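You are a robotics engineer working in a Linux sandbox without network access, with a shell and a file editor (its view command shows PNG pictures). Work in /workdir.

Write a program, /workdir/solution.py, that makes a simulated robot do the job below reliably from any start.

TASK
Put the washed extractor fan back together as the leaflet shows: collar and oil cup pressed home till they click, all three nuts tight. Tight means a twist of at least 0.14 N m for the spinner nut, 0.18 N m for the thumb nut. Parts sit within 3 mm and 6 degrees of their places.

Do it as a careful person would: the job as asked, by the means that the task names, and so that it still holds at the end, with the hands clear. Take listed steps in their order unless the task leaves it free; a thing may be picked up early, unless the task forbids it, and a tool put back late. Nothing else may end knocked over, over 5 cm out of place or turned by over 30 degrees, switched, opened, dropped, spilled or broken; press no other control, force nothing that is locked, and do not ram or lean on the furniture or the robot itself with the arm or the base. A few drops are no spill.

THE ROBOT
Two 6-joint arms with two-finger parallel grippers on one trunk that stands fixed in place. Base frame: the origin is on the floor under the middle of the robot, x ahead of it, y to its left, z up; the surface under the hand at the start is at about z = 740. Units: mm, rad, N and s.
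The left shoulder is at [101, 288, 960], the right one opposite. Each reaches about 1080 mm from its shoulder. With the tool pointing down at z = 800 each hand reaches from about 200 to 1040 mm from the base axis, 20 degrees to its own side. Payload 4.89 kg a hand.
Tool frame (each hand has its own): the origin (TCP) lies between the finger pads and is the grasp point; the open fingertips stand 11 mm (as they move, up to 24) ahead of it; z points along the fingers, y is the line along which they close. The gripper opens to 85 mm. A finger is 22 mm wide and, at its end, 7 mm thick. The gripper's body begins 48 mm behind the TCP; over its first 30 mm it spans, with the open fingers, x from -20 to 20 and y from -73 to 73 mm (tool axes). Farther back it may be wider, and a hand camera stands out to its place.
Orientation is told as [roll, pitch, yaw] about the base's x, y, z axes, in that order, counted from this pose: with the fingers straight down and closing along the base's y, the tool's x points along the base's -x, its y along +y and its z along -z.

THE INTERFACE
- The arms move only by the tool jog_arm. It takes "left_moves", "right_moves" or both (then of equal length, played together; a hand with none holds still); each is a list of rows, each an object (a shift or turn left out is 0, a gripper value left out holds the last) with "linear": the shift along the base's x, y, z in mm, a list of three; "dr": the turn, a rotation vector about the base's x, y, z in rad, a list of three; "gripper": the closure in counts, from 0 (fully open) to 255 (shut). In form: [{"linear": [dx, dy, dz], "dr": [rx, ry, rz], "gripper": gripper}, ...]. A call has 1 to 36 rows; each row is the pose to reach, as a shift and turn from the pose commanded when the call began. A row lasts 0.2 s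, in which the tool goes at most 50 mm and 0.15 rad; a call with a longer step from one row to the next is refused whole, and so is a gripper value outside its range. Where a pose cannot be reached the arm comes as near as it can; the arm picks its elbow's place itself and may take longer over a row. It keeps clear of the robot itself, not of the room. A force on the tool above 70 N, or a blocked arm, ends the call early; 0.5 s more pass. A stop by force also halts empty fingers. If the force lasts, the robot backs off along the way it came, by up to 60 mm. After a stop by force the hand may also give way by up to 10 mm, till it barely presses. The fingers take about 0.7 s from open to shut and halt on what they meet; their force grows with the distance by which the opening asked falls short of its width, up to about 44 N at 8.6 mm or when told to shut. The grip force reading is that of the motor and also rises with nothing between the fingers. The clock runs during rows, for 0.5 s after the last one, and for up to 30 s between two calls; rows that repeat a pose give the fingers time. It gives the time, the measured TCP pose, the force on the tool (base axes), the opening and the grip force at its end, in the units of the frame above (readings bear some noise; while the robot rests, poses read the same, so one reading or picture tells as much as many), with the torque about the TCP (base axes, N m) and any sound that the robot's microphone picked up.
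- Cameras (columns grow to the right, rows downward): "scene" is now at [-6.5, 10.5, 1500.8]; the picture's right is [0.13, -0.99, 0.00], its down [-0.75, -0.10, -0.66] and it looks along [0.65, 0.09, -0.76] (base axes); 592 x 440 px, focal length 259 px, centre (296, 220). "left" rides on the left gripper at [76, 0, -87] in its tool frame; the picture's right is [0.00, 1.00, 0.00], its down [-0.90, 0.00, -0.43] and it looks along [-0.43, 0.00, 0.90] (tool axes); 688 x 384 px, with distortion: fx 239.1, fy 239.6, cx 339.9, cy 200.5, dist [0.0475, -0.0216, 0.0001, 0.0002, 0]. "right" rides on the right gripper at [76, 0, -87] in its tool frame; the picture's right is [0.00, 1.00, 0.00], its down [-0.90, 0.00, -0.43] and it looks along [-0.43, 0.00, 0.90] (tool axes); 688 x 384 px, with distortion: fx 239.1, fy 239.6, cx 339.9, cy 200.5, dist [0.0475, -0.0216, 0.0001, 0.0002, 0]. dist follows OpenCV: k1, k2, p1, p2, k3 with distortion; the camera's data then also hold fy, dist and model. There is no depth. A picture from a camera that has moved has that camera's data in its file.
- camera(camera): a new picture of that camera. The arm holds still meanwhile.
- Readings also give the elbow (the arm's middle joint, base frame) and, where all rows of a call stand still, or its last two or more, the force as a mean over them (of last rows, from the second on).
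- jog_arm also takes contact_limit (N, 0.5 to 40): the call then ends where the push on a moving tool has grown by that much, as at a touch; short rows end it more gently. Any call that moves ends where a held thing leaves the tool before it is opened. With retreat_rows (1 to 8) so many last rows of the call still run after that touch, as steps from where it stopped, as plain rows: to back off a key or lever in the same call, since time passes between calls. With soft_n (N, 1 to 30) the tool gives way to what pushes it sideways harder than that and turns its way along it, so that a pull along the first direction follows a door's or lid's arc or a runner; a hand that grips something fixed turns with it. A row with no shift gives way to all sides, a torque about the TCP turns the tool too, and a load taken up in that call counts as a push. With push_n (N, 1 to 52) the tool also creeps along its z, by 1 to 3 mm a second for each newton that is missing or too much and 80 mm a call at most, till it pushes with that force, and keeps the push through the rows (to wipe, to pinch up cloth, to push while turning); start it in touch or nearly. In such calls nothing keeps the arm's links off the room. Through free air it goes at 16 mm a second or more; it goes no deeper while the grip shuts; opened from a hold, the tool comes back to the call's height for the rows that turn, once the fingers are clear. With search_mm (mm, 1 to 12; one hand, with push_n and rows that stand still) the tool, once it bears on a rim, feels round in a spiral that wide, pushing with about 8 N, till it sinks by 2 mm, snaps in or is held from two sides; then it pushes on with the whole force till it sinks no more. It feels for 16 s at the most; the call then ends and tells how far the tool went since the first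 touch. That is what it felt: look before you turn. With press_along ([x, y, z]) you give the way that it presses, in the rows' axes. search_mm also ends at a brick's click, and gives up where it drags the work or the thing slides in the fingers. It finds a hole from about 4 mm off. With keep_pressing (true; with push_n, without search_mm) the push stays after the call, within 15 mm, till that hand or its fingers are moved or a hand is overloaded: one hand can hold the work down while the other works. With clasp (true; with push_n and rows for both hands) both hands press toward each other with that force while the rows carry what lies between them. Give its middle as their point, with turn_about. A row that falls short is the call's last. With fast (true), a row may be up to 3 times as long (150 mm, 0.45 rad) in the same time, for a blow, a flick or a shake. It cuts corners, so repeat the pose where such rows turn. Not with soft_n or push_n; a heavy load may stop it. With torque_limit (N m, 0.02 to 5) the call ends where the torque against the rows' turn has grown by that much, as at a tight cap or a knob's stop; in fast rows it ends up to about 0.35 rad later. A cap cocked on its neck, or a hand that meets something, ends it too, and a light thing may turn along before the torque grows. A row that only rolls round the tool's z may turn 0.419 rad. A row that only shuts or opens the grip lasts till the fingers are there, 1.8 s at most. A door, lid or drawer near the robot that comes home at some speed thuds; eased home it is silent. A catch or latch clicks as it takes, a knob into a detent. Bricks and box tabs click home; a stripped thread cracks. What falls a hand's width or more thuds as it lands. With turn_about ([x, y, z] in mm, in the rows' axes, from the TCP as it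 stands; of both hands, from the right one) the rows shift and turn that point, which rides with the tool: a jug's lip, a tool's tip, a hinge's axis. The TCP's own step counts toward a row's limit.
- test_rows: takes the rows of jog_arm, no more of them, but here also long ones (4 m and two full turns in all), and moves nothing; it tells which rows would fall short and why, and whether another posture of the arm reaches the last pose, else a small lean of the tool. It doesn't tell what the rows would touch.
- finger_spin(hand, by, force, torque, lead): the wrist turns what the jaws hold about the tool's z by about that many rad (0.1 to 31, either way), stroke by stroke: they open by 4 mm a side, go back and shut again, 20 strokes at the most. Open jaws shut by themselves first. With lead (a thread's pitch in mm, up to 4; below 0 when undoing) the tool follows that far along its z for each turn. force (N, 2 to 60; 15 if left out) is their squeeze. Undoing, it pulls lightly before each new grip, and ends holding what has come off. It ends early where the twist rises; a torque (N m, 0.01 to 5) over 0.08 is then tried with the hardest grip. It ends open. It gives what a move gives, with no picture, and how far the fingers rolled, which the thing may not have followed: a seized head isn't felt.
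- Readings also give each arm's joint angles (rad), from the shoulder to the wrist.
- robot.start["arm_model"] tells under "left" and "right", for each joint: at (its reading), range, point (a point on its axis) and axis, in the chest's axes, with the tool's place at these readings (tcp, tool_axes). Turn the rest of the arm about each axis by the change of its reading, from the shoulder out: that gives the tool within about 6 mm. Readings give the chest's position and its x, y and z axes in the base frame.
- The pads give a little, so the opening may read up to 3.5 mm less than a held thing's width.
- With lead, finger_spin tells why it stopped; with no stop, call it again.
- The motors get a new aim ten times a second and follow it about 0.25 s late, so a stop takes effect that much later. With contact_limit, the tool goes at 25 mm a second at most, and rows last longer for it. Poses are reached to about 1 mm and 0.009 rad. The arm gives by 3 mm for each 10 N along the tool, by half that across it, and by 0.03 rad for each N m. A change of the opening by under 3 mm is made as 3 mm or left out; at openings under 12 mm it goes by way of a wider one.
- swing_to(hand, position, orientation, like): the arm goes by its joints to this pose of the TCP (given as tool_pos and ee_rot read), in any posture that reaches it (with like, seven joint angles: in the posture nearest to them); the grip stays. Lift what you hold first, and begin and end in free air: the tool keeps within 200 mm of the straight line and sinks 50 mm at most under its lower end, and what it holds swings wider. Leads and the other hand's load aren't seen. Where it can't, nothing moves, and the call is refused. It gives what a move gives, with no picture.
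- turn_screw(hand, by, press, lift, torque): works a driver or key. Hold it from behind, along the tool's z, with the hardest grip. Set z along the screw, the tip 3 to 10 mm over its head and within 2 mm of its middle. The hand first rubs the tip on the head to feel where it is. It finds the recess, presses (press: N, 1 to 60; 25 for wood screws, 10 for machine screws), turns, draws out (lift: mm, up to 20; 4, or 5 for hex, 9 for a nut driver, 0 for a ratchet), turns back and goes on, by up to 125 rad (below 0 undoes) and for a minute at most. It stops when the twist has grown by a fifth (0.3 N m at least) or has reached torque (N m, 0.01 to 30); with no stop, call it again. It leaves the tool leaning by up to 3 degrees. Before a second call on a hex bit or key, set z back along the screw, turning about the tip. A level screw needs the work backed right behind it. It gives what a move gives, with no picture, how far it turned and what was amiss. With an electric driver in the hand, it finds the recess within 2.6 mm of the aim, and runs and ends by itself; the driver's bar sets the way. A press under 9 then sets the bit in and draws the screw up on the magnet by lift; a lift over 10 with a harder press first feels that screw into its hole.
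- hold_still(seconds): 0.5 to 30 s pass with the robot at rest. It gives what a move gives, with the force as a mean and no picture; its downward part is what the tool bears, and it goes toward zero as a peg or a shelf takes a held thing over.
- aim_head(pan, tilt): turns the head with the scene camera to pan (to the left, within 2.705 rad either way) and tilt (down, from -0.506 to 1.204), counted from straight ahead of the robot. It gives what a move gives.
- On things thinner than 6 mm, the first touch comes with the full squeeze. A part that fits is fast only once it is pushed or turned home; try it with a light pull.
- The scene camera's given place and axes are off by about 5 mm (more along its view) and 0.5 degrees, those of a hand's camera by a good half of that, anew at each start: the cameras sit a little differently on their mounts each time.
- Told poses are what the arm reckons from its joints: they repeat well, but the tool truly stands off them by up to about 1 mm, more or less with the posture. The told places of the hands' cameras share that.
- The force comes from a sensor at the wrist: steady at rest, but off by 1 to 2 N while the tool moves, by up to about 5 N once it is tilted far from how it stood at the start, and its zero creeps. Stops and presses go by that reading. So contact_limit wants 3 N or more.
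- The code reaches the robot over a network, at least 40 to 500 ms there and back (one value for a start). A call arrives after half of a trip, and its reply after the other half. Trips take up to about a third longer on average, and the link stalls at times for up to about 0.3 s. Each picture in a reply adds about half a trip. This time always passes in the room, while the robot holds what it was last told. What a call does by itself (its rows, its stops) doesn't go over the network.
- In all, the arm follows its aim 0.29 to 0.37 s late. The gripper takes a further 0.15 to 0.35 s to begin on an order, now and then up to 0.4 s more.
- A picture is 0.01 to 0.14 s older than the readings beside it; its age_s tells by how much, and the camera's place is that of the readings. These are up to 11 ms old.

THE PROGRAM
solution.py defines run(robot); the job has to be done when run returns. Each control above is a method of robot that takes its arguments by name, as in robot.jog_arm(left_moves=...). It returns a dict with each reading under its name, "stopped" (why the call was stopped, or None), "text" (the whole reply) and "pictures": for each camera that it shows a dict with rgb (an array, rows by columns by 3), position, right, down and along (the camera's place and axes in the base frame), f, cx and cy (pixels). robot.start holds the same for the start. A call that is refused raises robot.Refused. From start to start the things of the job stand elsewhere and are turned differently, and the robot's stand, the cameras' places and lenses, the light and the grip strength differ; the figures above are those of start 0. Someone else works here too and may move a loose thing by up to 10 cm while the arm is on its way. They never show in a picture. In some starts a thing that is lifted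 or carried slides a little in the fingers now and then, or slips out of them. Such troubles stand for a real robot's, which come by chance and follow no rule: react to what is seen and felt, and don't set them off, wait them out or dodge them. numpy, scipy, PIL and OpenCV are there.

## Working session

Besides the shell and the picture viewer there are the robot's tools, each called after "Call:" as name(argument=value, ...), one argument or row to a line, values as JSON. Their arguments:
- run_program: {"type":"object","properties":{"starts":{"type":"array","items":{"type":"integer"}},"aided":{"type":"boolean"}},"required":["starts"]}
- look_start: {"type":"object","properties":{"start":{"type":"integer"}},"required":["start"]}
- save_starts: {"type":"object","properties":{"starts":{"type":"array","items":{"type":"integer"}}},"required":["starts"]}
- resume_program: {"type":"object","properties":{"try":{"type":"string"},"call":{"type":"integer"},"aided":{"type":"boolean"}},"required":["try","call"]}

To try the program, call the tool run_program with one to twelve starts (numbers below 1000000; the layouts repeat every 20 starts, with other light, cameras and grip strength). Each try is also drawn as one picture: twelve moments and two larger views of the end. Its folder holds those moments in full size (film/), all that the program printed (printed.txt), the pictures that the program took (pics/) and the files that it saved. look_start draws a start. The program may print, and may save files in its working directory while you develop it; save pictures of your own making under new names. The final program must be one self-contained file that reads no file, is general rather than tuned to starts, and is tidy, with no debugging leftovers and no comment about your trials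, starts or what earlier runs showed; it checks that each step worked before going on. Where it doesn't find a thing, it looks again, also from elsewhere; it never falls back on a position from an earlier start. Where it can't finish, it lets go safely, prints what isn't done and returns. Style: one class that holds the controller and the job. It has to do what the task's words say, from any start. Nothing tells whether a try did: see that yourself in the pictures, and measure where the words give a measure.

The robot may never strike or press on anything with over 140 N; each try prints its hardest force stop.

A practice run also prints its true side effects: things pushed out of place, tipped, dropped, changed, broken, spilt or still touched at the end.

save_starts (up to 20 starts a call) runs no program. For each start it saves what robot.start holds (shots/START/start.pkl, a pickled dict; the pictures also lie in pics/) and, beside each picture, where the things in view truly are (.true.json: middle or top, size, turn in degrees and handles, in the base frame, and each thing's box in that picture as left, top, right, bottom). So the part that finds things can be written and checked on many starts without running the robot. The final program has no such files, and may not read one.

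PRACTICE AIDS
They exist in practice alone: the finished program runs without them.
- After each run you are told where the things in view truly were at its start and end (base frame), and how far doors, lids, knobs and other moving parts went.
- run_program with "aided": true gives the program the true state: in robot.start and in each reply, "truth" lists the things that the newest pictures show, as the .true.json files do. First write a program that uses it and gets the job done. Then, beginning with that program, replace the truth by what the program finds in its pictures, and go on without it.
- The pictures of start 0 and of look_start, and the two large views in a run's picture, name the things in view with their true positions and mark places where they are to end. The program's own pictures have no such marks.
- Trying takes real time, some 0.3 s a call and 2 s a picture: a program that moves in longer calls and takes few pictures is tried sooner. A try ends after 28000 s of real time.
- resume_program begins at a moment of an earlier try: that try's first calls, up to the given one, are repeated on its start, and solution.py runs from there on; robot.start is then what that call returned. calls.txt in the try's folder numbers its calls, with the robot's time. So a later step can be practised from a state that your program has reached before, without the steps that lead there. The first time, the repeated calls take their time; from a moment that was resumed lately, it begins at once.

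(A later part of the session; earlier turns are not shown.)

```bash
cd /workdir/dev; cat src/a_head.py src/b_vision.py
```

```text
"""Puts the washed extractor fan back together in the leaflet's order.

Collar, propeller and spinner nut go on the shaft, the oil cup into its ring, the guard over
the two studs and the thumb nuts onto them. Things are found by fitting their outlines to the
pictures of the hand cameras. A pose is [x, y, z, yaw] of the middle of a thing's underside,
in mm and rad.
"""
import re
from itertools import product
from types import SimpleNamespace

import cv2
import numpy as np
from scipy.ndimage import gaussian_filter1d
from scipy.optimize import least_squares
from scipy.spatial.transform import Rotation

TABLE = 740.0
WORK_AREA = np.array([[190.0, -520.0], [930.0, 520.0]])

FRAME_HALF = 110.0
FRAME_HEIGHT = 60.0
FRAME_HOLE = 78.0
SHAFT_PLACE = np.array([0.0, 0.0])
RING_PLACE = np.array([87.0, -87.0])
STUD_PLACE = np.array([90.0, 90.0])
GUARD_RINGS = ((36.0, 50.0), (50.8, 47.8), (65.8, 44.8))
TIERS = {'guard': ((24, 68), (68, 53), (79, 42), (88, 25)), 'propeller': ((20, 32), (73, 19))}
NUT_FLUTES = 13
THREAD_PITCH = 1.25
LEAST_ROLL = 20.0

# The hand camera in the frame of a tool that points down at yaw 0: its place, and its right, down and along.
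CAMERA_PLACE = np.array([-76.0, 0.0, 87.0])
CAMERA_AXES = np.array([[0.0, 1.0, 0.0], [0.9026, 0.0, 0.4305], [0.4305, 0.0, -0.9026]]).T
UP = np.array([0.0, 0.0, 1.0])

SIDES = {'left': 1.0, 'right': -1.0}
TRAVEL_HEIGHT = TABLE + 170.0
SURVEY_HEIGHT = TABLE + 340.0
SURVEY_SPOTS = (((420.0, 230.0), (680.0, 230.0)),
                ((340.0, 170.0), (600.0, 170.0), (760.0, 340.0)),
                ((520.0, 330.0), (740.0, 170.0)))
PARKING = (480.0, 520.0)
BARE_AREA = np.array([[280.0, -300.0], [880.0, 300.0]])
SPARE_AREA = np.array([[385.0, -360.0], [560.0, 360.0]])
TIPPING_YAW = 1.2
TIPPING_PITCH = np.radians(65)


class FanAssembler:
    """The controller of both arms and the job itself. A step that goes wrong raises RuntimeError."""

    def __init__(self, robot):
        self.robot = robot
        self.state = robot.start
        self.hand = 'left'
        self.wood = {}
        self.mount = {hand: np.zeros(6) for hand in SIDES}
        self.offset = {hand: np.zeros(3) for hand in SIDES}
        self.calibrated = set()
        self.surveys = 0
        self.first_views = []
        self.first_places = []
        self.frame_pose = None
        self.not_collar = []
        self.mounted = []
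        self.origin = None
        self.origin_yaw = 0.0
        self.tipping_yaw = 0.0
        self.upright = True
        self.centred = True
        self.droop = 0.0
        self.clicked = False
        self.rolled = 0.0
        self.describe()
    # ------------------------------------------------------------------ shapes

    @staticmethod
    def rim(radius, z, count, cap=0, centre=(0.0, 0.0), arc=(0.0, 2 * np.pi), wire=False):
        """Outline rows of a level circle: point, tangent, the normals of its two faces, wire flag.

        With cap 1 or -1 it is the top or bottom rim of a cylinder and counts only where it is a silhouette.
        """
        angle = arc[0] + (np.arange(count) + 0.5) / count * (arc[1] - arc[0])
        out = np.column_stack([np.cos(angle), np.sin(angle), np.zeros(count)])
        up = np.tile(UP, (count, 1))
        faces = (cap * up, out) if cap else (up, -up)
        return np.hstack([[*centre, z] + radius * out, np.cross(up, out), *faces, np.full((count, 1), wire)])

    @staticmethod
    def bar(start, end, count, faces=(UP, -UP), wire=False):
        """Outline rows of a straight edge."""
        start, way = np.array(start, float), np.subtract(end, start)
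        points = start + way * (np.arange(count)[:, None] + 0.5) / count
        return np.hstack([points, np.tile([*way / np.linalg.norm(way), *faces[0], *faces[1], wire], (count, 1))])

    @staticmethod
    def heading(yaw):
        return np.array([np.cos(yaw), np.sin(yaw), 0.0])

    @staticmethod
    def turned(xy, yaw):
        cos, sin = np.cos(yaw), np.sin(yaw)
        return np.asarray(xy) @ np.array([[cos, sin], [-sin, cos]])

    def cylinder(self, top, foot, height):
        rows = [self.rim(top, height, 32, cap=1), self.rim(foot, 0.0, 32, cap=-1)]
        half = np.pi / 16
        for yaw in np.arange(16) * 2 * half:
            out, faces = self.heading(yaw), (self.heading(yaw - half), self.heading(yaw + half))
            rows.append(self.bar(foot * out, top * out + height * UP, round(height / 8), faces))
        return np.vstack(rows)

    def frame_outline(self):
        corners = [[*self.turned([FRAME_HALF, FRAME_HALF], k * np.pi / 2), FRAME_HEIGHT] for k in range(5)]
        return np.vstack([self.bar(corners[k], corners[k + 1], 30) for k in range(4)])

    def guard_ribs(self):
        ways = [self.heading(k * np.pi / 8) for k in range(16)]
        return np.vstack([self.bar(r * way + z * UP, (r + 8) * way + (z - 1.4) * UP, 2, wire=True)
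                          for way in ways for r, z in ((39.5, 49.4), (54.5, 46.8))])

    def guard_lugs(self):
        rows = []
        for yaw in (np.pi / 4, 5 * np.pi / 4):
            way, side = self.heading(yaw), self.heading(yaw + np.pi / 2)
            hole = np.linalg.norm(STUD_PLACE) * way[:2]
            rows += [self.rim(12.8, 4.0, 16, centre=hole, arc=(yaw - 2.0, yaw + 2.0)), self.rim(4.2, 4.0, 10, centre=hole)]
            rows += [self.bar(94 * way + s * side + 4 * UP, 114 * way + s * side + 4 * UP, 4) for s in (-9.0, 9.0)]
        return np.vstack(rows)

    def describe(self):
        """The things of the job.

        Each has a size, an outline, and spots of which its colour covers at least a certain share. A match
        over hint is worth a closer look, one over least counts as seen.
        A part also has the width at which it is gripped and the height of the fingertips on it. mouth, caught
        and seat are heights of its underside over the table: at the tip of its pin or ring, once it is surely
        on, and when it is home. A push fit has the force that presses it home and the span of the fingers
        that do; a nut has its twist. A part that can topple has the tilts at which it comes to rest and its
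        rims (radius, height), of which the first two bound the body that is gripped.
        """
        rim, cylinder = self.rim, self.cylinder

        def thing(name, colour, spots, outline, **sizes):
            usual = dict(cover=0.55, hint=0.25, least=0.3, bore=0, press=0, twist=0, tilts=(), tilt=0.0,
                         droop=0.0, dropped=False, guesses=[])
            return SimpleNamespace(name=name, colour=colour, spots=np.vstack(spots)[:, :3],
                                   outline=np.vstack(outline), **{**usual, **sizes})

        self.frame = thing(
            'frame', 'pale', [rim(94.0, 60.0, 12)], [rim(FRAME_HOLE, 60.0, 60)], radius=FRAME_HALF)
        self.collar = thing(
            'collar', 'dark', [rim(9.0, 12.0, 6)], [cylinder(13.9, 13.6, 12.0), rim(4.9, 12.0, 8)],
            radius=14.0, height=12.0, bore=4.9, width=27.5, tips=3.0, mouth=89.0, caught=42.0, seat=34.0,
            press=32, span=15.0)
        self.propeller = thing(
            'propeller', 'orange', [rim(radius, 12.0, 14) for radius in (32.0, 42.0, 52.0)],
            [rim(19.8, 32.0, 32), rim(3.9, 32.0, 16)],
            radius=73.0, height=32.0, cover=0.4, hint=0.12, least=0.36,
            width=39.5, tips=20.5, mouth=89.0, caught=52.0, seat=46.0)
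        self.spinner = thing(
            'spinner nut', 'pale', [rim(7.0, 24.0, 10), rim(11.0, 23.0, 14)], [cylinder(16.6, 16.4, 21.0)],
            radius=16.5, height=25.0, cover=0.9, width=33.0, tips=6.0, mouth=89.0, caught=87.5, seat=78.0,
            twist=0.21, tilts=(0, 90), rims=((16.5, 0.0), (16.5, 22.0)))
        self.cup = thing(
            'oil cup', 'teal', [rim(9.0, 30.0, 6)], [cylinder(14.8, 14.2, 30.0), rim(12.6, 30.0, 40)],
            radius=15.0, height=30.0, least=0.36, width=29.5, tips=14.0, mouth=68.0, caught=65.5, seat=60.0,
            press=22, span=20.0, tilts=(0, 90), rims=((14.7, 0.0), (14.7, 30.0)))
        self.guard = thing(
            'guard', 'pale', [rim(12.0, 67.0, 6)],
            [rim(21.9, 66.0, 24, cap=1)] + [rim(radius, z, 32, wire=True) for radius, z in GUARD_RINGS],
            radius=88.0, height=68.0, least=0.36, width=43.5, tips=56.0, mouth=78.5, caught=67.0, seat=60.0)
        self.thumb_nut = thing(
            'thumb nut', 'dark', [rim(9.0, 20.0, 6)], [cylinder(13.3, 11.6, 19.0), rim(4.3, 20.0, 12)],
            radius=13.5, height=20.0, bore=4.3, width=27.0, tips=4.0, mouth=78.5, caught=75.5, seat=64.5,
            twist=0.27, tilts=(0, 54, 90), rims=((13.0, 6.5), (13.0, 20.0), (8.5, 0.0)))
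        self.frame_edges = self.frame_outline()
        self.guard_details = np.vstack([self.guard_ribs(), self.guard_lugs()])
        self.parts = [self.collar, self.propeller, self.spinner, self.cup, self.guard, self.thumb_nut]

    @staticmethod
    def tilted(rows, tilt, pivot):
        """Points or outline rows, tilted toward x about the point of their axis at the height of the pivot."""
        rows = rows.copy()
        rows[:, 2] -= pivot
        rows[:, :12] = Rotation.from_rotvec([0.0, tilt, 0.0]).apply(rows[:, :12].reshape(-1, 3)).reshape(len(rows), -1)
        rows[:, 2] += pivot
        return rows

    def toppled(self, part, tilt):
        """A small part as it rests with its top tilted toward its yaw. At no tilt either end may be up."""
        (radius, low), (_, high) = part.rims[:2]
        hull = self.tilted(np.vstack([self.rim(r, z - (low + high) / 2, 24)[:, :3] for r, z in part.rims]), tilt, 0.0)
        middle = -hull[:, 2].min()
        outline = self.tilted(self.cylinder(radius, radius, high - low), tilt, (high - low) / 2)
        outline[:, 2] += middle - (high - low) / 2
        lying = dict(tilt=tilt, height=2 * middle, tips=middle - 6, bore=0, least=0.2) if tilt else {}
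        return SimpleNamespace(**{**vars(part), 'outline': outline, 'hull': hull + middle * UP, **lying})

    def leaning(self, part, tilt):
        """A large part as it leans on the frame with its top tilted toward its yaw."""
        outline, spots = (self.tilted(rows, tilt, part.height - 4) for rows in (part.outline, part.spots))
        changes = dict(outline=outline, spots=spots, tilt=tilt, least=0.2, tips=part.tips + 7 * np.sin(tilt),
                       droop=10 + 1.6 * part.radius * np.sin(tilt))
        return SimpleNamespace(**{**vars(part), **changes})

    # ------------------------------------------------------------------ pictures

    def look(self):
        """Takes a picture with the hand's camera and prepares it for matching."""
        hand = self.hand
        picture = self.robot.camera(camera=hand)['pictures'][hand]
        left, _, right = np.linalg.svd(np.array([picture['right'], picture['down'], picture['along']]).T)
        axes, eye = left @ right, np.array(picture['position'], float)
        tool = axes @ CAMERA_AXES.T
        image = np.log(picture['rgb'].astype(np.float32) + 12)
        smooth = cv2.GaussianBlur(image, (0, 0), 0.8)
        down, across = np.gradient(smooth, axis=(0, 1))
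        wires = smooth[..., 2] - cv2.GaussianBlur(image[..., 2], (0, 0), 3.0)
        edges = np.dstack([(across * across).sum(2), (across * down).sum(2), (down * down).sum(2), wires])
        view = SimpleNamespace(
            hand=hand, eye=eye, axes=axes, tool=tool, tcp=eye - tool @ CAMERA_PLACE, image=image, smooth=smooth,
            edges=edges, focal=np.array([picture['f'], picture.get('fy', picture['f'])]),
            middle=np.array([picture['cx'], picture['cy']]) - 0.5, lens=picture.get('dist', [0.0] * 5),
            opening=self.reading('grip_width'))
        self.offset[hand] = view.tcp - self.reading('tool_pos')
        if hand not in self.wood:
            points = self.area_grid(BARE_AREA, 10.0)[:, :3]
            self.wood[hand] = np.median(self.sample(smooth, self.project(view, points))[self.in_sight(view, points)], 0)
        return view

    def camera_pose(self, view, mount=None):
        """Place and axes of the camera, corrected for how it really sits on the hand."""
        mount = self.mount[view.hand] if mount is None else mount
        return view.eye + view.axes @ mount[:3], view.axes @ Rotation.from_rotvec(mount[3:]).as_matrix()

    def project(self, view, points, mount=None):
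        eye, axes = self.camera_pose(view, mount)
        local = (points - eye) @ axes
        flat = local[..., :2] / np.maximum(local[..., 2:], 1.0)
        square = np.minimum((flat * flat).sum(-1, keepdims=True), 3.0)
        k1, k2, _, _, k3 = view.lens
        return flat * (1 + square * (k1 + square * (k2 + square * k3))) * view.focal + view.middle

    @staticmethod
    def sample(image, pixels):
        flat = pixels.reshape(-1, 1, 2).astype(np.float32)
        parts = [cv2.remap(image, flat[i:i + 30000], None, cv2.INTER_LINEAR) for i in range(0, len(flat), 30000)]
        return np.vstack(parts).reshape(*pixels.shape[:-1], -1)

    def in_sight(self, view, points):
        """Which points are in the picture and hidden neither by the fingers nor by the frame."""
        pixels = self.project(view, points)
        seen = ((pixels > 4) & (pixels < np.array(view.image.shape[1::-1]) - 5)).all(-1)
        ray = (points - view.eye) @ view.tool
        tips = -self.tip_lead(view.opening)
        for x in (-12.0, 12.0):
            share = (x - CAMERA_PLACE[0]) / np.maximum(ray[..., 0], 1e-6)
            side, rise = np.abs(ray[..., 1]) * share, CAMERA_PLACE[2] + ray[..., 2] * share - tips
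            finger = (side > view.opening / 2 - 2) & (side < view.opening / 2 + 12 + 0.8 * rise)
            seen &= (share > 1) | (rise < -3) | ~(finger | (rise > 55))
        if self.frame_pose is not None:
            below = self.frame_pose[2] + FRAME_HEIGHT - 1 - points[..., 2:]
            crossing = points + (view.eye - points) * below / (view.eye[2] - points[..., 2:])
            seen &= (below[..., 0] < 0) | ~self.on_deck(crossing, 2.0)
        return seen

    def on_deck(self, points, margin):
        """Which points lie straight over or under the frame's top face."""
        local = self.turned(points[..., :2] - self.frame_pose[:2], -self.frame_pose[3])
        return (np.abs(local).max(-1) < FRAME_HALF + margin) & (np.linalg.norm(local, axis=-1) > FRAME_HOLE - margin)

    # ------------------------------------------------------------------ matching

    @staticmethod
    def grid(centre, span, step, z):
        """Poses on a square grid about a centre."""
        steps = np.arange(-int(span / step), int(span / step) + 1) * step
        poses = np.zeros((len(steps) ** 2, 4))
        poses[:, :2] = np.stack(np.meshgrid(steps, steps), -1).reshape(-1, 2) + centre[:2]
        poses[:, 2] = z
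        return poses

    @staticmethod
    def yawed(pose, yaws):
        poses = np.tile(pose, (len(yaws), 1))
        poses[:, 3] = yaws
        return poses

    @staticmethod
    def placed(vectors, poses):
        """Vectors of a thing's own frame, turned as each of the poses is."""
        return vectors @ Rotation.from_rotvec(poses[:, 3:] * UP).as_matrix().transpose(0, 2, 1)

    def trace(self, view, outline, poses):
        """Pixels, their normals and their visibility for an outline at each of the poses."""
        points, tangents, face, other = (self.placed(outline[:, i:i + 3], poses) for i in (0, 3, 6, 9))
        points = points + poses[:, None, :3]
        sight = points - view.eye
        seen = self.in_sight(view, points) & ((face * sight).sum(-1) * (other * sight).sum(-1) < 0)
        pixels = self.project(view, points)
        along = self.project(view, points + 0.5 * tangents) - pixels
        along /= np.linalg.norm(along, axis=-1, keepdims=True) + 1e-9
        return pixels, along[..., ::-1] * [1, -1], seen

    @staticmethod
    def batches(poses):
        """Slices that cut many poses into portions which need little memory."""
        return [slice(start, start + 1000) for start in range(0, len(poses), 1000)]

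    def match(self, views, outline, poses):
        """How well the pictures bear out an outline at each pose: about 0 for not at all, up to 1."""
        total, count = np.zeros(len(poses)), np.zeros(len(poses))
        for view, some in product(views, self.batches(poses)):
            pixels, normals, seen = self.trace(view, outline, poses[some])
            xx, xy, yy, wires = np.moveaxis(self.sample(view.edges, pixels), -1, 0)
            nx, ny = np.moveaxis(normals, -1, 0)
            across = nx * nx * xx + 2 * nx * ny * xy + ny * ny * yy
            edge = np.tanh(np.sqrt(np.abs(across)) / 0.08) - np.tanh(np.sqrt(np.abs(xx + yy - across)) / 0.16)
            total[some] += (np.where(outline[:, 12] > 0, np.tanh(wires / 0.06), edge) * seen).sum(1)
            count[some] += seen.sum(1)
        return total / np.maximum(count + 4, 0.35 * len(outline))

    def has_colour(self, view, colour, points):
        """Which points show a colour, judged against the table's wood."""
        shade = self.sample(view.smooth, self.project(view, points)) - self.wood[view.hand]
        red, green, blue = np.moveaxis(shade, -1, 0)
        return {'pale': (blue - red > 0.1) & (blue > 0.05),
                'dark': (blue - red > 0.08) & (red < -0.2) & (green - red < 0.35),
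                'teal': green - red > 0.35,
                'orange': red - blue > 0.3}[colour]

    def colour_share(self, views, thing, poses, spots=None):
        """The share of a thing's spots that show its colour, at each pose."""
        spots = thing.spots if spots is None else spots
        hits, count = np.zeros(len(poses)), np.zeros(len(poses))
        for view, some in product(views, self.batches(poses)):
            points = self.placed(spots, poses[some]) + poses[some, None, :3]
            seen = self.in_sight(view, points)
            hits[some] += (self.has_colour(view, thing.colour, points) & seen).sum(1)
            count[some] += seen.sum(1)
        return hits / np.maximum(count, 0.6 * len(spots))

    def round_top(self, view, part, poses, radius, count):
        """The brightness round a circle on a part's top, for each of the upright poses."""
        points = poses[:, None, :3] + self.rim(radius, part.height, count)[:, :3]
        return self.sample(view.smooth, self.project(view, points)).mean(-1)

    def is_fluted(self, view, part, pose):
        """Whether a top, seen from close by, shows the flutes of a thumb nut."""
        ring = np.mean([self.round_top(view, part, pose[None], radius, 96)[0] for radius in (7, 8, 9, 10)], 0)
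        return abs(np.fft.rfft(ring)[NUT_FLUTES]) / 48 > 0.011

    def hollow(self, view, part, poses, radius):
        """How much darker than round it a hole in a part's top shows, at points of its rim, for each pose."""
        inner, outer = (self.round_top(view, part, poses, radius + gap, 16) for gap in (-1.0, 1.2))
        return outer - inner

    def is_upright(self, view, part, pose):
        """Whether a standing part, seen from close by, has its right end up."""
        if part.name == self.thumb_nut.name:
            return self.is_fluted(view, part, pose)
        poses = self.grid(pose, 2.0, 0.4, pose[2])
        if part.name == self.cup.name:
            return np.median(self.hollow(view, part, poses, 12.6), axis=1).max() > 0.5
        return np.median(self.hollow(view, part, poses, 4.0), axis=1).max() < 0.15

    def silhouette(self, view, pose):
        """The pixels of the small part that lies at a pose on the table, told from the wood by their hue."""
        steps = np.arange(-120, 121) / 3
        pixels = self.project(view, pose[:3] + 14 * UP) + np.stack(np.meshgrid(steps, steps), -1)
        hue = self.sample(view.smooth, pixels) @ [-1.0, 0.0, 1.0]
        core = np.s_[100:141, 100:141]
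        _, labels = cv2.connectedComponents(np.uint8(2 * hue > np.median(hue[core]) + np.percentile(hue, 20)))
        return pixels[labels == np.bincount(labels[core].ravel(), minlength=2)[1:].argmax() + 1]

    def search(self, views, thing, poses):
        """The best separate places for a thing among the poses, as (score, pose), best first."""
        share = self.colour_share(views, thing, poses)
        poses, share = poses[share > thing.cover], share[share > thing.cover]
        if not len(poses):
            return []
        if thing.radius < 20:
            around = self.rim(thing.radius + 10, thing.height / 2, 12)[:, :3]
            share *= 1 - 0.6 * self.colour_share(views, thing, poses, around)
        scores = self.match(views, thing.outline, poses) * share
        found = []
        while len(found) < 5 and scores.max() > 0.1:
            best = scores.argmax()
            found.append((scores[best], poses[best]))
            scores[np.linalg.norm(poses[:, :2] - poses[best, :2], axis=1) < 1.5 * min(thing.radius, 40)] = 0
        return found

    def nearest_edges(self, view, outline, pose, reach):
        """For the visible outline points, the strongest edge or wire within reach pixels across them."""
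        pixels, normals, seen = (a[0] for a in self.trace(view, outline, pose[None]))
        steps = np.arange(-reach - 3, reach + 3.01, 0.25)
        line = pixels[:, None] + normals[:, None] * steps[:, None]
        along = normals[:, None, ::-1] * [1, -1]
        profile = sum(self.sample(np.exp(view.image / 2), line + k * along) for k in (-1, 0, 1)) / 3
        profile /= profile.mean((1, 2), keepdims=True) + 1e-6
        edge = 8 * np.linalg.norm(gaussian_filter1d(profile, 2.4, axis=1, order=1), axis=2)
        wire = -60 * gaussian_filter1d(profile[..., 2], 6.0, axis=1, order=2)
        strength = np.where(outline[:, 12:] > 0, wire, edge)
        peak = strength[:, 12:-12].argmax(1) + 12
        before, at, after = (strength[np.arange(len(peak)), peak + k] for k in (-1, 0, 1))
        shift = steps[peak] + 0.125 * (before - after) / np.minimum(before - 2 * at + after, -1e-9)
        good = seen & (at >= before) & (at >= after) & (at > 0.02)
        return outline[good, :3], (pixels + normals * shift[:, None])[good], normals[good]

    def fit(self, views, outline, pose, spread, reaches=(3.0, 2.0, 1.5), calibrate=False):
        """Refines a pose on the edges; spread is how far each of its values may be off (0 holds it).

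        With calibrate the camera's seat on the hand is fitted too.
        """
        hand = views[0].hand
        spread = np.r_[spread, np.array([3.0, 3.0, 3.0, 0.006, 0.006, 0.006]) * calibrate]
        prior = np.r_[pose, np.zeros(6) if calibrate else self.mount[hand]]
        free = np.eye(10)[spread > 0] * spread
        change = np.zeros(len(free))

        def misses(change, found):
            state = prior + change @ free
            errors = [0.5 * change]
            for view, (points, pixels, normals) in zip(views, found):
                points = self.placed(points, state[None, :4])[0] + state[:3]
                errors.append(((self.project(view, points, state[4:] if calibrate else None) - pixels) * normals).sum(1))
            return np.concatenate(errors)

        for reach in reaches:
            found = [self.nearest_edges(view, outline, pose, reach) for view in views]
            change = least_squares(misses, change, args=(found,), loss='cauchy', f_scale=reach / 5, max_nfev=25).x
            pose, self.mount[hand] = np.split(prior + change @ free, [4])
        return pose
```

```bash
cd /workdir/dev; cat src/c_arms.py src/d_find.py
```

```text
    # ------------------------------------------------------------------ the hand in use

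    def reading(self, name):
        return self.state[f'{self.hand}_{name}']

    def command(self, name, **arguments):
        """Works a control and listens for catches. Returns why the call stopped, or an empty text."""
        try:
            self.state = getattr(self.robot, name)(**arguments)
        except self.robot.Refused as refusal:
            raise RuntimeError(f'{name} was refused: {refusal}') from refusal
        for sound in re.findall('snap|click|pop', str(self.state.get('heard'))):
            self.clicked = sound != 'pop'
        return self.state.get('stopped') or ''

    def jog(self, rows, **options):
        return self.command('jog_arm', **{f'{self.hand}_moves': rows}, **options)

    def position(self):
        """The TCP as the hand's camera reckons it, so that it agrees with what that camera measures."""
        return self.reading('tool_pos') + self.offset[self.hand]

    def angles(self):
        """Roll, pitch and yaw of the tool, the yaw counted as the wrist is wound."""
        roll, pitch, yaw = self.reading('ee_rot')
        joints = SIDES[self.hand] * np.array(self.reading('joint angles'))
        return np.array([roll, pitch, yaw + 2 * np.pi * round((joints[-1] - joints[0] - yaw) / (2 * np.pi))])

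    def can_turn(self, yaw):
        """Whether the wrist can take the upright tool to a yaw where it is now."""
        return abs(yaw) < 2.3 and abs(SIDES[self.hand] * yaw + self.reading('joint angles')[0]) < 2.9

    @staticmethod
    def tip_lead(opening):
        """How far the fingertips stand ahead of the TCP."""
        return 11 + 57 * (np.sqrt(1 - (0.636 - (85 - opening) / 114) ** 2) - 0.772)

    @staticmethod
    def counts(opening):
        return int(round(255 * (1 - opening / 85)))

    def move(self, xy=None, z=None, yaw=None, opening=None, step=35.0, touch=None, pitch=0.0):
        """Moves the tool in a straight line. With touch it ends at that force and says if it did."""
        start, begin = self.position(), self.angles()
        shift = np.r_[start[:2] if xy is None else xy[:2], start[2] if z is None else z] - start
        turn = np.array([0.0, pitch, begin[2] if yaw is None else yaw]) - begin
        count = int(np.clip(np.ceil(max(np.linalg.norm(shift) / step, np.linalg.norm(turn) / 0.14)), 1, 35))
        rows = []
        for share in np.minimum(np.arange(1, count + 2) / count, 1):
            rotation = Rotation.from_euler('xyz', begin + share * turn) * Rotation.from_euler('xyz', begin).inv()
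            rows.append({'linear': (share * shift).tolist(), 'dr': rotation.as_rotvec().tolist()})
        if opening is not None:
            rows[0]['gripper'] = self.counts(opening)
        stopped = self.jog(rows, **({'contact_limit': touch} if touch else {}))
        if stopped and (not touch or 'left the tool' in stopped):
            raise RuntimeError(stopped)
        if not stopped and np.linalg.norm(self.position() - start - shift) > 6:
            raise RuntimeError(f'the {self.hand} hand fell short of its aim')
        return bool(stopped)

    def set_fingers(self, opening):
        self.jog([{'gripper': self.counts(opening)}])

    def push(self, force, rows=12, **options):
        self.jog([{'linear': [0.0, 0.0, 0.0]}] * rows, push_n=force, **options)

    def ease_off(self):
        """Takes the push back, so that the arm does not spring when the fingers open or rise."""
        self.push(2)

    def travel(self, xy, z=TRAVEL_HEIGHT, yaw=0.0, opening=None):
        """Goes up, across and down. Long ways sideways are made on the robot's side, clear of the leaflet."""
        start = self.position()
        if start[2] < min(z, TRAVEL_HEIGHT) - 3:
            self.move(z=min(z, TRAVEL_HEIGHT))
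        if abs(self.angles()[2] - yaw) > 2.0:
            self.move(yaw=(self.angles()[2] + yaw) / 2)
        high = max(z, min(start[2], TRAVEL_HEIGHT))
        deep = self.frame_pose is not None and max(start[0], xy[0]) > self.frame_pose[0]
        if deep and abs(xy[1] - start[1]) > 60 and abs(xy[0] - start[0]) > 30:
            self.move((xy[0], start[1]) if xy[0] < start[0] else (start[0], xy[1]), high)
        self.move(xy, high, yaw, opening)
        if high > z:
            self.move(xy, z)

    def park(self, hand):
        self.hand = hand
        spot = np.multiply(PARKING, [1, SIDES[hand]])
        if np.linalg.norm(self.position()[:2] - spot) > 10:
            self.travel(spot, TRAVEL_HEIGHT + 90)

    def use(self, hand):
        """Clears the work area for one hand."""
        self.park('left' if hand == 'right' else 'right')
        self.hand = hand

    def reaches(self, hand, pose):
        """Whether a hand can come over a pose and down to it."""
        start = np.array(self.state[f'{hand}_tool_pos'])
        rows = [{'linear': (np.r_[pose[:2], z] - start).tolist()} for z in (TRAVEL_HEIGHT, pose[2] + 18)]
        return 'fall short' not in self.robot.test_rows(**{f'{hand}_moves': rows})['text']

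    def hand_for(self, *poses):
        """A hand that reaches all the poses, by preference the one on the side of the first."""
        hands = sorted(SIDES, key=lambda hand: -SIDES[hand] * poses[0][1])
        return next((hand for hand in hands if all(self.reaches(hand, pose) for pose in poses)), None)
    # ------------------------------------------------------------------ finding things

    def area_grid(self, area, step):
        poses = self.grid(area.mean(0), np.ptp(area, axis=0).max() / 2, step, TABLE)
        return poses[((poses[:, :2] > area[0]) & (poses[:, :2] < area[1])).all(1)]

    def overview(self):
        """Pictures of the whole work area from both hands, from other spots each time."""
        views = []
        for hand in SIDES:
            self.park(hand)
        for x, y in SURVEY_SPOTS[self.surveys % len(SURVEY_SPOTS)]:
            for self.hand, side in SIDES.items():
                self.travel((x, side * y), SURVEY_HEIGHT, opening=85)
                views.append(self.look())
        self.surveys += 1
        return views

    def find_frame(self):
        """Finds the frame anywhere on the table and returns the pictures in which it did."""
        known = self.frame_pose
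        covered = self.is_mounted(self.guard)
        for _ in SURVEY_SPOTS:
            views = self.overview()
            self.frame_pose = None
            poses = self.area_grid(WORK_AREA, 2.5) + [0, 0, covered * FRAME_HEIGHT, 0]
            found = self.search(views, self.guard if covered else self.frame, poses)
            if found and found[0][0] > 0.35:
                yaws = np.radians(np.arange(-45, 45)) + (0 if known is None else known[3])
                poses = self.yawed(np.r_[found[0][1][:2], TABLE, 0], yaws)
                self.frame_pose = poses[self.match(views, self.frame_edges, poses).argmax()]
                return views
            self.frame_pose = known
        raise RuntimeError('the frame was not found')

    def measure_frame(self, hand):
        """Takes up a hand and measures the frame from above; on a hand's first visit also how its camera sits."""
        first = hand not in self.calibrated
        outline = np.vstack([self.frame_edges] + [self.frame.outline] * (not self.is_mounted(self.guard)))
        for _ in range(2):
            self.use(hand)
            views = []
            for yaw in (-1.1, 1.1, 0.0) if first else (0.0,):
                self.travel(self.frame_pose[:3] - 25 * self.heading(yaw), TRAVEL_HEIGHT + 35, yaw, 85)
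                views.append(self.look())
            pose = self.fit(views, outline, self.frame_pose, [10, 10, 0, 0.05], (8.0, 4.0, 2.0, 1.5), first)
            if self.match(views, outline, pose[None])[0] > 0.5:
                if first and not self.is_mounted(self.cup):
                    ring = np.vstack([self.rim(r, self.cup.mouth, 24, centre=RING_PLACE) for r in (15.7, 19.5)])
                    poses = self.yawed(pose, pose[3] + np.arange(4) * np.pi / 2)
                    pose = poses[self.match(views, ring, poses).argmax()]
                self.frame_pose = pose
                self.calibrated.add(hand)
                return
            if first:
                self.mount[hand] = np.zeros(6)
            self.find_frame()
        raise RuntimeError('the frame could not be measured')

    def is_mounted(self, part):
        return any(done is part for done, _ in self.mounted)

    def home(self, part, place):
        """The pose of a part that is seated at a place of the frame."""
        xy = self.frame_pose[:2] + self.turned(place, self.frame_pose[3])
        return np.r_[xy, TABLE + part.seat, self.frame_pose[3]]

    def resting(self, part, poses):
        """Those of the poses at which a loose part can stand, set on the table or on the frame's top."""
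        ground = self.skyline(poses[:, :2], 0.0)
        free = self.skyline(poses[:, :2], 10.0) == ground
        free &= (ground == TABLE) | self.on_deck(poses, 0.0) & (ground == TABLE + FRAME_HEIGHT)
        for pose in self.not_collar if part is self.collar else ():
            free &= np.linalg.norm(poses[:, :2] - pose[:2], axis=1) > 20
        return np.column_stack([poses[:, :2], ground, poses[:, 3:]])[free]

    def is_foreign(self, part, pose):
        """Whether something like a part has stood at a pose since the first survey, apart from the fan's things."""
        poses = self.grid(pose, 2.5, 2.5, pose[2])
        scores = self.match(self.first_views, part.outline, poses) * self.colour_share(self.first_views, part, poses)
        return scores.max() > 0.25 and self.skyline(pose[:2], 40.0, self.first_places) == TABLE

    def candidates(self, views, part, poses, least):
        """The places among the poses where a loose part may stand, as (score, pose), best first."""
        found = self.search(views, part, self.resting(part, poses))
        found = [(score, pose) for score, pose in found if not self.is_foreign(part, pose)]
        return [(score, pose) for score, pose in found if score > max(least, 0.6 * found[0][0])]

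    def list_guesses(self, views, parts):
        """Notes for each part the places where it may stand, the likeliest first."""
        for part in parts:
            found = self.candidates(views, part, self.area_grid(WORK_AREA, 2.5), part.hint)
            if part is self.collar:
                found.sort(key=lambda item: self.best_near(views, self.thumb_nut, item[1], 5.0, 2.5)[0] - item[0])
            part.guesses = [pose for _, pose in found]

    def best_near(self, views, part, pose, span, step):
        poses = self.grid(pose, span, step, pose[2])
        poses[:, 3:] = pose[3:]
        scores = self.match(views, part.outline, poses)
        return scores.max(), poses[scores.argmax()]

    def with_lugs(self, view, pose, yaws):
        """The guard's pose with the yaw at which ribs and lugs fit best."""
        poses = self.yawed(pose, yaws)
        return poses[self.match([view], self.guard_details, poses).argmax()]

    def refine(self, view, part, pose):
        """Measures a part that should be within a few mm of a pose; None if it is not there."""
        if part.bore:
            poses = self.grid(pose, 6.0, 0.2, pose[2])
            contrast = self.hollow(view, part, poses, part.bore)
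            best = contrast.mean(1).argmax()
            return poses[best] if np.median(contrast[best]) > 0.3 else None
        may_sag = part is self.guard and self.holds(part)
        sags = (-3, 0, 3, 6) if may_sag else (0,)
        fits = [self.best_near([view], part, pose - [0, 0, sag, 0], 6.0, 0.6) for sag in sags]
        pose, outline = max(fits, key=lambda fit: fit[0])[1], part.outline
        if part is self.guard:
            pose = self.with_lugs(view, pose, pose[3] + np.radians(np.arange(-20, 20.1, 0.5)))
            outline = np.vstack([outline, self.guard_details])
        pose = self.fit([view], outline, pose, [3.0, 3.0, 3.0 * may_sag, 0.03 * (part is self.guard)])
        return pose if self.match([view], outline, pose[None])[0] > part.least else None

    def examine(self, part, pose):
        """Tells from its silhouettes how a dropped part rests. Returns its posture and pose."""
        ways = self.rim(1.0, 0.0, 36)[:, :2].T
        shapes = [self.toppled(part, np.radians(tilt)) for tilt in part.tilts]
        poses = self.yawed(pose, np.radians(np.arange(0, 360, 5)))
        misses = np.zeros((len(shapes), len(poses)))
        for yaw in (-1.1, 1.1, 0.0):
            self.travel(pose, yaw=yaw)
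            view = self.look()
            seen = (self.silhouette(view, pose) @ ways).max(0, initial=-1e4)
            for miss, shape in zip(misses, shapes):
                drawn = (self.project(view, self.placed(shape.hull, poses) + pose[:3]) @ ways).max(1)
                miss += np.linalg.norm(np.fft.rfft(seen - drawn)[:, 2:8], axis=1) / 18
        misses[1:] += 0.4 + 0.01 * np.cos(poses[:, 3] - self.tipping_yaw)
        shape, best = np.unravel_index(misses.argmin(), misses.shape)
        return shapes[shape], self.best_near([view], shapes[shape], poses[best], 10.0, 0.6)[1]

    def spot_leaning(self, part, guess):
        """Looks for a large part that has fallen on the frame or against it. Returns its shape and pose."""
        views = []
        for yaw in (-1.1, 1.1, 0.0):
            self.travel(guess, TRAVEL_HEIGHT + 90, yaw)
            views.append(self.look())
        shapes = [self.leaning(part, tilt) for tilt in np.radians([0, 12, 24, 36])]
        x, y = guess[:2] - self.frame_pose[:2]
        shape, pose = part, np.r_[guess[:2], TABLE + 40, np.arctan2(y, x)]
        for span, step, rises, turns in ((80.0, 2.5, np.arange(-40, 41, 5), (-0.4, 0.4)),
                                         (4.0, 1.0, np.arange(-6, 7, 2), np.arange(-3, 3.1, 0.25))):
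            poses = np.vstack([self.grid(pose, span, step, pose[2] + rise) + [0, 0, 0, pose[3] + turn]
                               for rise, turn in product(rises, turns)])
            found = [(score, shape, pose) for shape in shapes for score, pose in self.search(views, shape, poses)]
            score, shape, pose = max(found, key=lambda item: item[0], default=(0.0, shape, pose))
        return shape, pose if score > 0.28 and pose[2] > TABLE + 8 else None

    def spot(self, part, guess):
        """Looks down on a guess, from other sides if need be. Returns the nearest such part's shape and pose."""
        if part.dropped and part.name in TIERS and self.skyline(guess[:2], part.radius + 40) > TABLE:
            shape, pose = self.spot_leaning(part, guess)
            if pose is not None:
                return shape, pose
        toppled = part.dropped and part.tilts
        shape = self.toppled(part, 0.0) if toppled else part
        for yaw in (0.0, -1.1, 1.1):
            self.travel(guess, yaw=yaw, opening=part.width + 18)
            view = self.look()
            found = [pose for _, pose in self.candidates([view], shape, self.grid(guess, 120.0, 1.25, TABLE), 0.31)]
            for pose in sorted(found, key=lambda pose: np.linalg.norm(pose[:2] - guess[:2])):
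                if toppled and pose[2] == TABLE:
                    return self.examine(part, pose)
                if part is self.guard:
                    pose = self.with_lugs(view, pose, np.radians(np.arange(0, 180, 0.75)))
                pose = self.refine(view, shape, pose)
                if pose is not None:
                    return shape, pose
        return shape, None

    def seen_on(self, part, place):
        """Looks at a part's pin or ring. Returns the part's pose there, or None if it is not on it."""
        goal = self.home(part, place)
        poses = np.vstack([self.grid(goal, 1.0, 0.5, z) for z in TABLE + np.arange(part.seat, part.caught)])
        for yaw in (0.0, 0.8):
            self.travel(goal, max(goal[2] + part.height + 60, TRAVEL_HEIGHT - 30), yaw, part.width + 18)
            view = self.look()
            scores = self.match([view], part.outline, poses) * (self.colour_share([view], part, poses) > 0.55)
            if scores.max() > 0.38:
                return np.r_[goal[:2], poses[scores.argmax(), 2:]]
        return None
```

```bash
cd /workdir/dev; cat src/e_job.py
```

```text
    # ------------------------------------------------------------------ room for the hand

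    def skyline(self, points, margin, loose=()):
        """The height of the fan, and of some loose parts with their poses, within a margin of each point."""
        local = self.turned(points - self.frame_pose[:2], -self.frame_pose[3])
        heights = TABLE + FRAME_HEIGHT * (np.abs(local).max(-1) < FRAME_HALF + margin)
        posts = [(self.home(part, place)[:2], radius, TABLE + part.mouth) for part, place, radius in
                 ((self.collar, SHAFT_PLACE, 4), (self.cup, RING_PLACE, 20),
                  (self.guard, STUD_PLACE, 4), (self.guard, -STUD_PLACE, 4))]
        for part, pose in [(part, self.home(part, place)) for part, place in self.mounted] + list(loose):
            tiers = TIERS.get(part.name, [(part.radius, part.height)])
            posts += [(pose[:2], radius, pose[2] + top) for radius, top in tiers]
        for centre, radius, top in posts:
            heights = np.maximum(heights, top * (np.linalg.norm(points - centre, axis=-1) < radius + margin))
        return heights

    def loose_parts(self, but):
        """The parts that are thought to stand about, with their poses, but for the one at a pose."""
        return [(part, pose) for part in self.parts for pose in part.guesses[:3 if part is self.thumb_nut else 1]
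                if np.linalg.norm(pose[:2] - but[:2]) > 15]

    def room(self, part, pose, yaw, shift):
        """The gap in mm, up to 14, between other things and the open hand that is about to grip a part.

        The hand is shifted along its heading, across the line on which the fingers close.
        """
        opening = part.width + 18
        body = [(x, side * min(opening / 2 + 8 + 0.5 * max(rise - 12, 0), 73) * share, rise)
                for rise in range(0, 91, 10) for x in np.array([-1, 0, 1]) * (11 if rise < 35 else 20)
                for side in (-1, 1) for share in (0.7, 1.0)]
        body += [(CAMERA_PLACE[0] + x, y, CAMERA_PLACE[2]) for x in (-22, 0, 22) for y in (-25, 0, 25)]
        body = np.array(body) + [shift, 0, 0]
        points, heights = pose[:2] + self.turned(body[:, :2], yaw), pose[2] + part.tips + body[:, 2]
        loose = self.loose_parts(pose)
        return 2 * sum((self.skyline(points, margin, loose) < heights).all() for margin in range(-2, 15, 2)) - 4

    def guard_turn(self, pose):
        """The least turn that brings the guard's lugs over the studs."""
        return (self.frame_pose[3] - pose[3] + np.pi / 2) % np.pi - np.pi / 2

    def grip_plan(self, part, pose):
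        """The yaw nearest to straight ahead that leaves the hand room, and a shift where no yaw does.

        For the guard the yaw splits the turn. A toppled part is gripped across its axis, if possible with its
        top toward the camera, since tipping then stands it up.
        """
        if part is self.guard:
            half = self.guard_turn(pose) / 2
            return (self.frame_pose[3] - half + np.pi / 4) % (np.pi / 2) - np.pi / 4 - half, 0.0
        any_yaw = sorted(np.radians(np.arange(-110, 111, 5)), key=abs)
        yaws, enough = ((pose[3] + np.array([0, np.pi])) % (2 * np.pi) - np.pi, 6) if part.tilt else (any_yaw, 14)
        for yaws, shifts in ((yaws, [0.0]), (yaws, [-5.0, 5.0, -9.0, 9.0]), (any_yaw, [-2.0, 2.0, -6.0, 6.0, -9.0, 9.0])):
            plans = [(yaw, shift) for shift in shifts for yaw in yaws if self.can_turn(yaw)]
            rooms = [min(self.room(part, pose, *plan), enough) for plan in plans]
            if max(rooms) >= 2:
                break
        return plans[np.argmax(rooms)]

    def free_spot(self, part, tipping=False):
        """A bare spot on the table near the robot.

        For tipping it lies on the hand's side, where the wrist stays high, with a bare lane for the tilted hand.
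        """
        side = SIDES[self.hand]
        poses = self.area_grid(SPARE_AREA, 10.0)
        poses = poses[side * poses[:, 1] > -30] if tipping else poses
        lane = np.linspace(0, 240 * tipping, 9)[:, None] * self.heading(side * TIPPING_YAW)[:2]
        points, loose = poses[:, None, :2] + lane, self.loose_parts(self.origin)
        room = sum((self.skyline(points, part.radius + margin, loose) == TABLE).all(1) for margin in range(0, 71, 10))
        return poses[(room - np.linalg.norm(poses[:, :2] - [SPARE_AREA[0, 0] + 30, 0], axis=1) / 200).argmax()]

    # ------------------------------------------------------------------ handling

    def reach_of(self, part):
        """The height of the TCP over the underside of a gripped part."""
        return part.tips + self.tip_lead(part.width)

    def holds(self, part):
        return 0.7 * part.width < self.reading('grip_width') < part.width + 3.5

    def grip(self, part):
        self.set_fingers(0)
        if not self.holds(part):
            raise RuntimeError(f'the fingers missed the {part.name}')

    def let_go(self, part):
        self.set_fingers(part.width + 16)
        self.move(z=TRAVEL_HEIGHT, step=20.0)

    def take(self, part, pose):
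        """Comes down on a part and grips it. Returns False if it is not there after all.

        It looks at the part on the way, unless the frame hides it.
        """
        yaw, shift = self.grip_plan(part, pose)
        aside = np.r_[shift * self.heading(yaw), 0.0]
        grip_z = pose[2] + self.reach_of(part)
        self.upright, self.centred, self.droop = not (part.tilt and part.tilts), not (shift or part.droop), part.droop
        self.travel(pose + aside, yaw=yaw, opening=part.width + 18)
        for z in (grip_z + part.height - part.tips + 12, grip_z):
            if self.move(pose + aside, z, yaw, step=4.0, touch=6) and self.position()[2] > z + 4:
                return False
            view = self.look()
            if not self.in_sight(view, pose[:3] + self.rim(8.0, part.height, 8)[:, :3]).all():
                continue
            pose = self.refine(view, part, pose)
            if pose is None:
                return False
            if z == grip_z and part is self.collar and self.is_fluted(view, part, pose):
                self.not_collar.append(pose)
                return False
            if z == grip_z and part.dropped and part.tilts and not part.tilt:
                self.upright = self.is_upright(view, part, pose)
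        self.move(pose + aside, grip_z, yaw, step=4.0)
        self.origin, self.origin_yaw = pose, yaw
        self.grip(part)
        return True

    def fetch(self, part, place):
        """Finds a part and grips it, right way up, with a hand that also reaches its place."""
        for _ in range(14):
            if not part.guesses:
                self.list_guesses(self.overview(), [part])
                continue
            guess = part.guesses.pop(0)
            hand = self.hand_for(guess, self.home(part, place)) or self.hand_for(guess)
            if hand is None:
                continue
            self.measure_frame(hand)
            shape, pose = self.spot(part, guess)
            if pose is None:
                continue
            if not self.reaches(hand, pose) or not self.take(shape, pose):
                part.guesses.insert(0, pose)
            elif self.centred and not self.upright:
                self.tip_over(part)
            elif not self.centred or not self.reaches(hand, self.home(part, place)):
                self.set_down(part, self.free_spot(part))
            else:
                return
        raise RuntimeError(f'the {part.name} could not be picked up')

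    def carry(self, part, xy, yaw):
        """Takes a gripped part over everything on the table to above a point."""
        clear = max([self.collar.mouth] + [done.seat + done.height for done, _ in self.mounted]) + 16 + self.droop
        self.move(z=TABLE + clear + self.reach_of(part))
        self.travel(xy, TABLE + clear + self.reach_of(part), yaw)

    def set_down(self, part, pose):
        """Stands a gripped part on the table, where it is to be fetched again."""
        self.carry(part, pose, self.origin_yaw if part is self.guard else self.grip_plan(part, pose)[0])
        self.move(z=TABLE + self.reach_of(part) + self.droop + 16, step=20.0)
        self.move(z=TABLE + self.reach_of(part) - 5, step=1.5, touch=4)
        self.let_go(part)
        part.guesses.insert(0, pose)

    def tip_over(self, part):
        """Sets a gripped part down with the hand tilted, so that it ends a quarter turn further on."""
        pose = self.free_spot(part, tipping=True)
        self.tipping_yaw = SIDES[self.hand] * TIPPING_YAW
        self.carry(part, pose, self.tipping_yaw)
        self.move(pitch=TIPPING_PITCH)
        self.move(z=TABLE + 42, pitch=TIPPING_PITCH, step=20.0)
        self.move(z=TABLE + 18, pitch=TIPPING_PITCH, step=1.5, touch=4)
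        self.set_fingers(part.width + 16)
        self.move(z=TRAVEL_HEIGHT, pitch=TIPPING_PITCH, step=20.0)
        self.move(pitch=0.0)
        part.guesses.insert(0, pose)

    def line_up(self, part, goal):
        """Brings a gripped part, as the camera sees it, to just over its pin or ring."""
        twist = self.origin[3] - self.origin_yaw
        self.carry(part, goal, self.origin_yaw + self.guard_turn(self.origin) if part is self.guard else 0.0)
        self.move(goal, TABLE + part.mouth + 9 + self.reach_of(part), step=5.0, touch=8)
        for _ in range(4):
            view = self.look()
            yaw = self.angles()[2]
            pose = self.refine(view, part, np.r_[view.tcp - self.reach_of(part) * UP, yaw + twist])
            if pose is None or not self.holds(part) or np.linalg.norm(pose[:2] - view.tcp[:2]) > 4:
                raise RuntimeError(f'the {part.name} does not sit well in the fingers')
            if self.match([view], self.frame_edges, self.frame_pose[None])[0] < 0.13:
                raise RuntimeError('the frame is not where it was')
            twist = pose[3] - yaw
            turn = self.guard_turn(pose) if part is self.guard else 0.0
            miss = goal[:2] - pose[:2]
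            if np.linalg.norm(miss) < 0.6 and abs(turn) < 0.005:
                break
            self.move(view.tcp[:2] + miss, view.tcp[2], yaw + turn, step=3.0)

    def lower(self, part):
        """Lowers a lined-up part until it bears on its seat, its catch or its thread."""
        def caught():
            return self.position()[2] - self.reach_of(part) < TABLE + part.caught

        self.clicked, self.rolled = False, 0.0
        self.move(z=TABLE + part.seat + self.reach_of(part) - 2, step=1.5, touch=4)
        if not caught():
            self.push(10, search_mm=5)
            self.ease_off()
        if not caught() or not self.holds(part):
            raise RuntimeError(f'the {part.name} did not go on')

    def press_home(self, part, goal):
        """Lets go of a push fit and presses on its top with the fingertips until it clicks."""
        top = goal[2] + part.height + self.tip_lead(part.span)
        self.set_fingers(part.width + 16)
        self.move(goal, top + 10, step=8.0)
        self.set_fingers(part.span)
        self.move(goal, top - 2, step=1.5, touch=4)
        for extra in (0, 8):
            self.push(part.press + extra)
            self.ease_off()
            if self.clicked:
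                self.jog([{'linear': [0.0, 0.0, rise]} for rise in (4.0, 8.0, 12.0)])
                return
        raise RuntimeError(f'the {part.name} did not click')

    def tighten(self, part):
        """Runs a gripped nut down its thread until it is tight."""
        self.push(5, rows=5)
        for _ in range(5):
            stopped = self.command('finger_spin', hand=self.hand, by=31, force=15, torque=part.twist, lead=THREAD_PITCH)
            self.rolled += self.state.get('fingers rolled', 0.0)
            if 'twist' in stopped and self.rolled > LEAST_ROLL:
                return
            if 'twist' in stopped:
                self.command('finger_spin', hand=self.hand, by=-self.rolled - 6, force=30, lead=-THREAD_PITCH)
                raise RuntimeError(f'the {part.name} jammed on its thread')
            if 'nothing' in stopped:
                break
        raise RuntimeError(f'the {part.name} did not come tight')

    def recover(self, part):
        """After a mishap, puts down what the hand still holds, or notes where it lost the part."""
        part.dropped = True
        if self.holds(part):
            self.set_down(part, self.origin if self.origin[2] == TABLE and self.centred else self.free_spot(part))
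        else:
            part.guesses.insert(0, np.r_[self.position()[:2], TABLE, 0])
            self.let_go(part)

    # ------------------------------------------------------------------ the job

    def found_on(self, part, place):
        """Whether a part is on its pin or ring after a mishap. A nut that is there is gripped again."""
        self.measure_frame(self.hand_for(self.home(part, place)) or self.hand)
        pose = self.seen_on(part, place)
        if pose is None or not part.twist:
            return pose is not None
        self.move(pose, pose[2] + self.reach_of(part), step=4.0, touch=6)
        self.set_fingers(0)
        if self.holds(part):
            return True
        self.let_go(part)
        return False

    def mount_part(self, part, place, again):
        """One go at a step."""
        if again:
            self.recover(part)
        if not (again and self.found_on(part, place)):
            self.fetch(part, place)
            self.line_up(part, self.home(part, place))
            self.lower(part)
        if part.press:
            self.press_home(part, self.home(part, place))
        if part.twist:
            self.tighten(part)
        self.let_go(part)
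        if not (part.press or part.twist) and self.seen_on(part, place) is None:
            raise RuntimeError(f'the {part.name} is not seen in its place')

    def install(self, part, place):
        for attempt in range(5):
            try:
                self.mount_part(part, place, again=attempt > 0)
            except RuntimeError as trouble:
                print(f'Mishap: {trouble}.')
            else:
                self.mounted.append((part, place))
                part.guesses = part.guesses if part is self.thumb_nut else []
                return
        self.recover(part)
        raise RuntimeError(f'the {part.name} could not be put on')

    def run(self):
        steps = [(self.collar, SHAFT_PLACE), (self.propeller, SHAFT_PLACE), (self.spinner, SHAFT_PLACE),
                 (self.cup, RING_PLACE), (self.guard, SHAFT_PLACE),
                 (self.thumb_nut, STUD_PLACE), (self.thumb_nut, -STUD_PLACE)]
        try:
            views = self.find_frame()
            for hand in SIDES:
                self.measure_frame(hand)
            self.list_guesses(views, self.parts)
            self.first_views = views
            self.first_places = [(part, pose) for part in self.parts for pose in part.guesses]
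            for part, place in steps:
                self.install(part, place)
        except RuntimeError as trouble:
            print(f'Stopped: {trouble}. Not done:', ', '.join(part.name for part, _ in steps[len(self.mounted):]))
        for hand in (self.hand, *SIDES):
            try:
                self.park(hand)
            except RuntimeError as trouble:
                print(f'The {hand} hand could not be parked: {trouble}.')


def run(robot):
    FanAssembler(robot).run()
```

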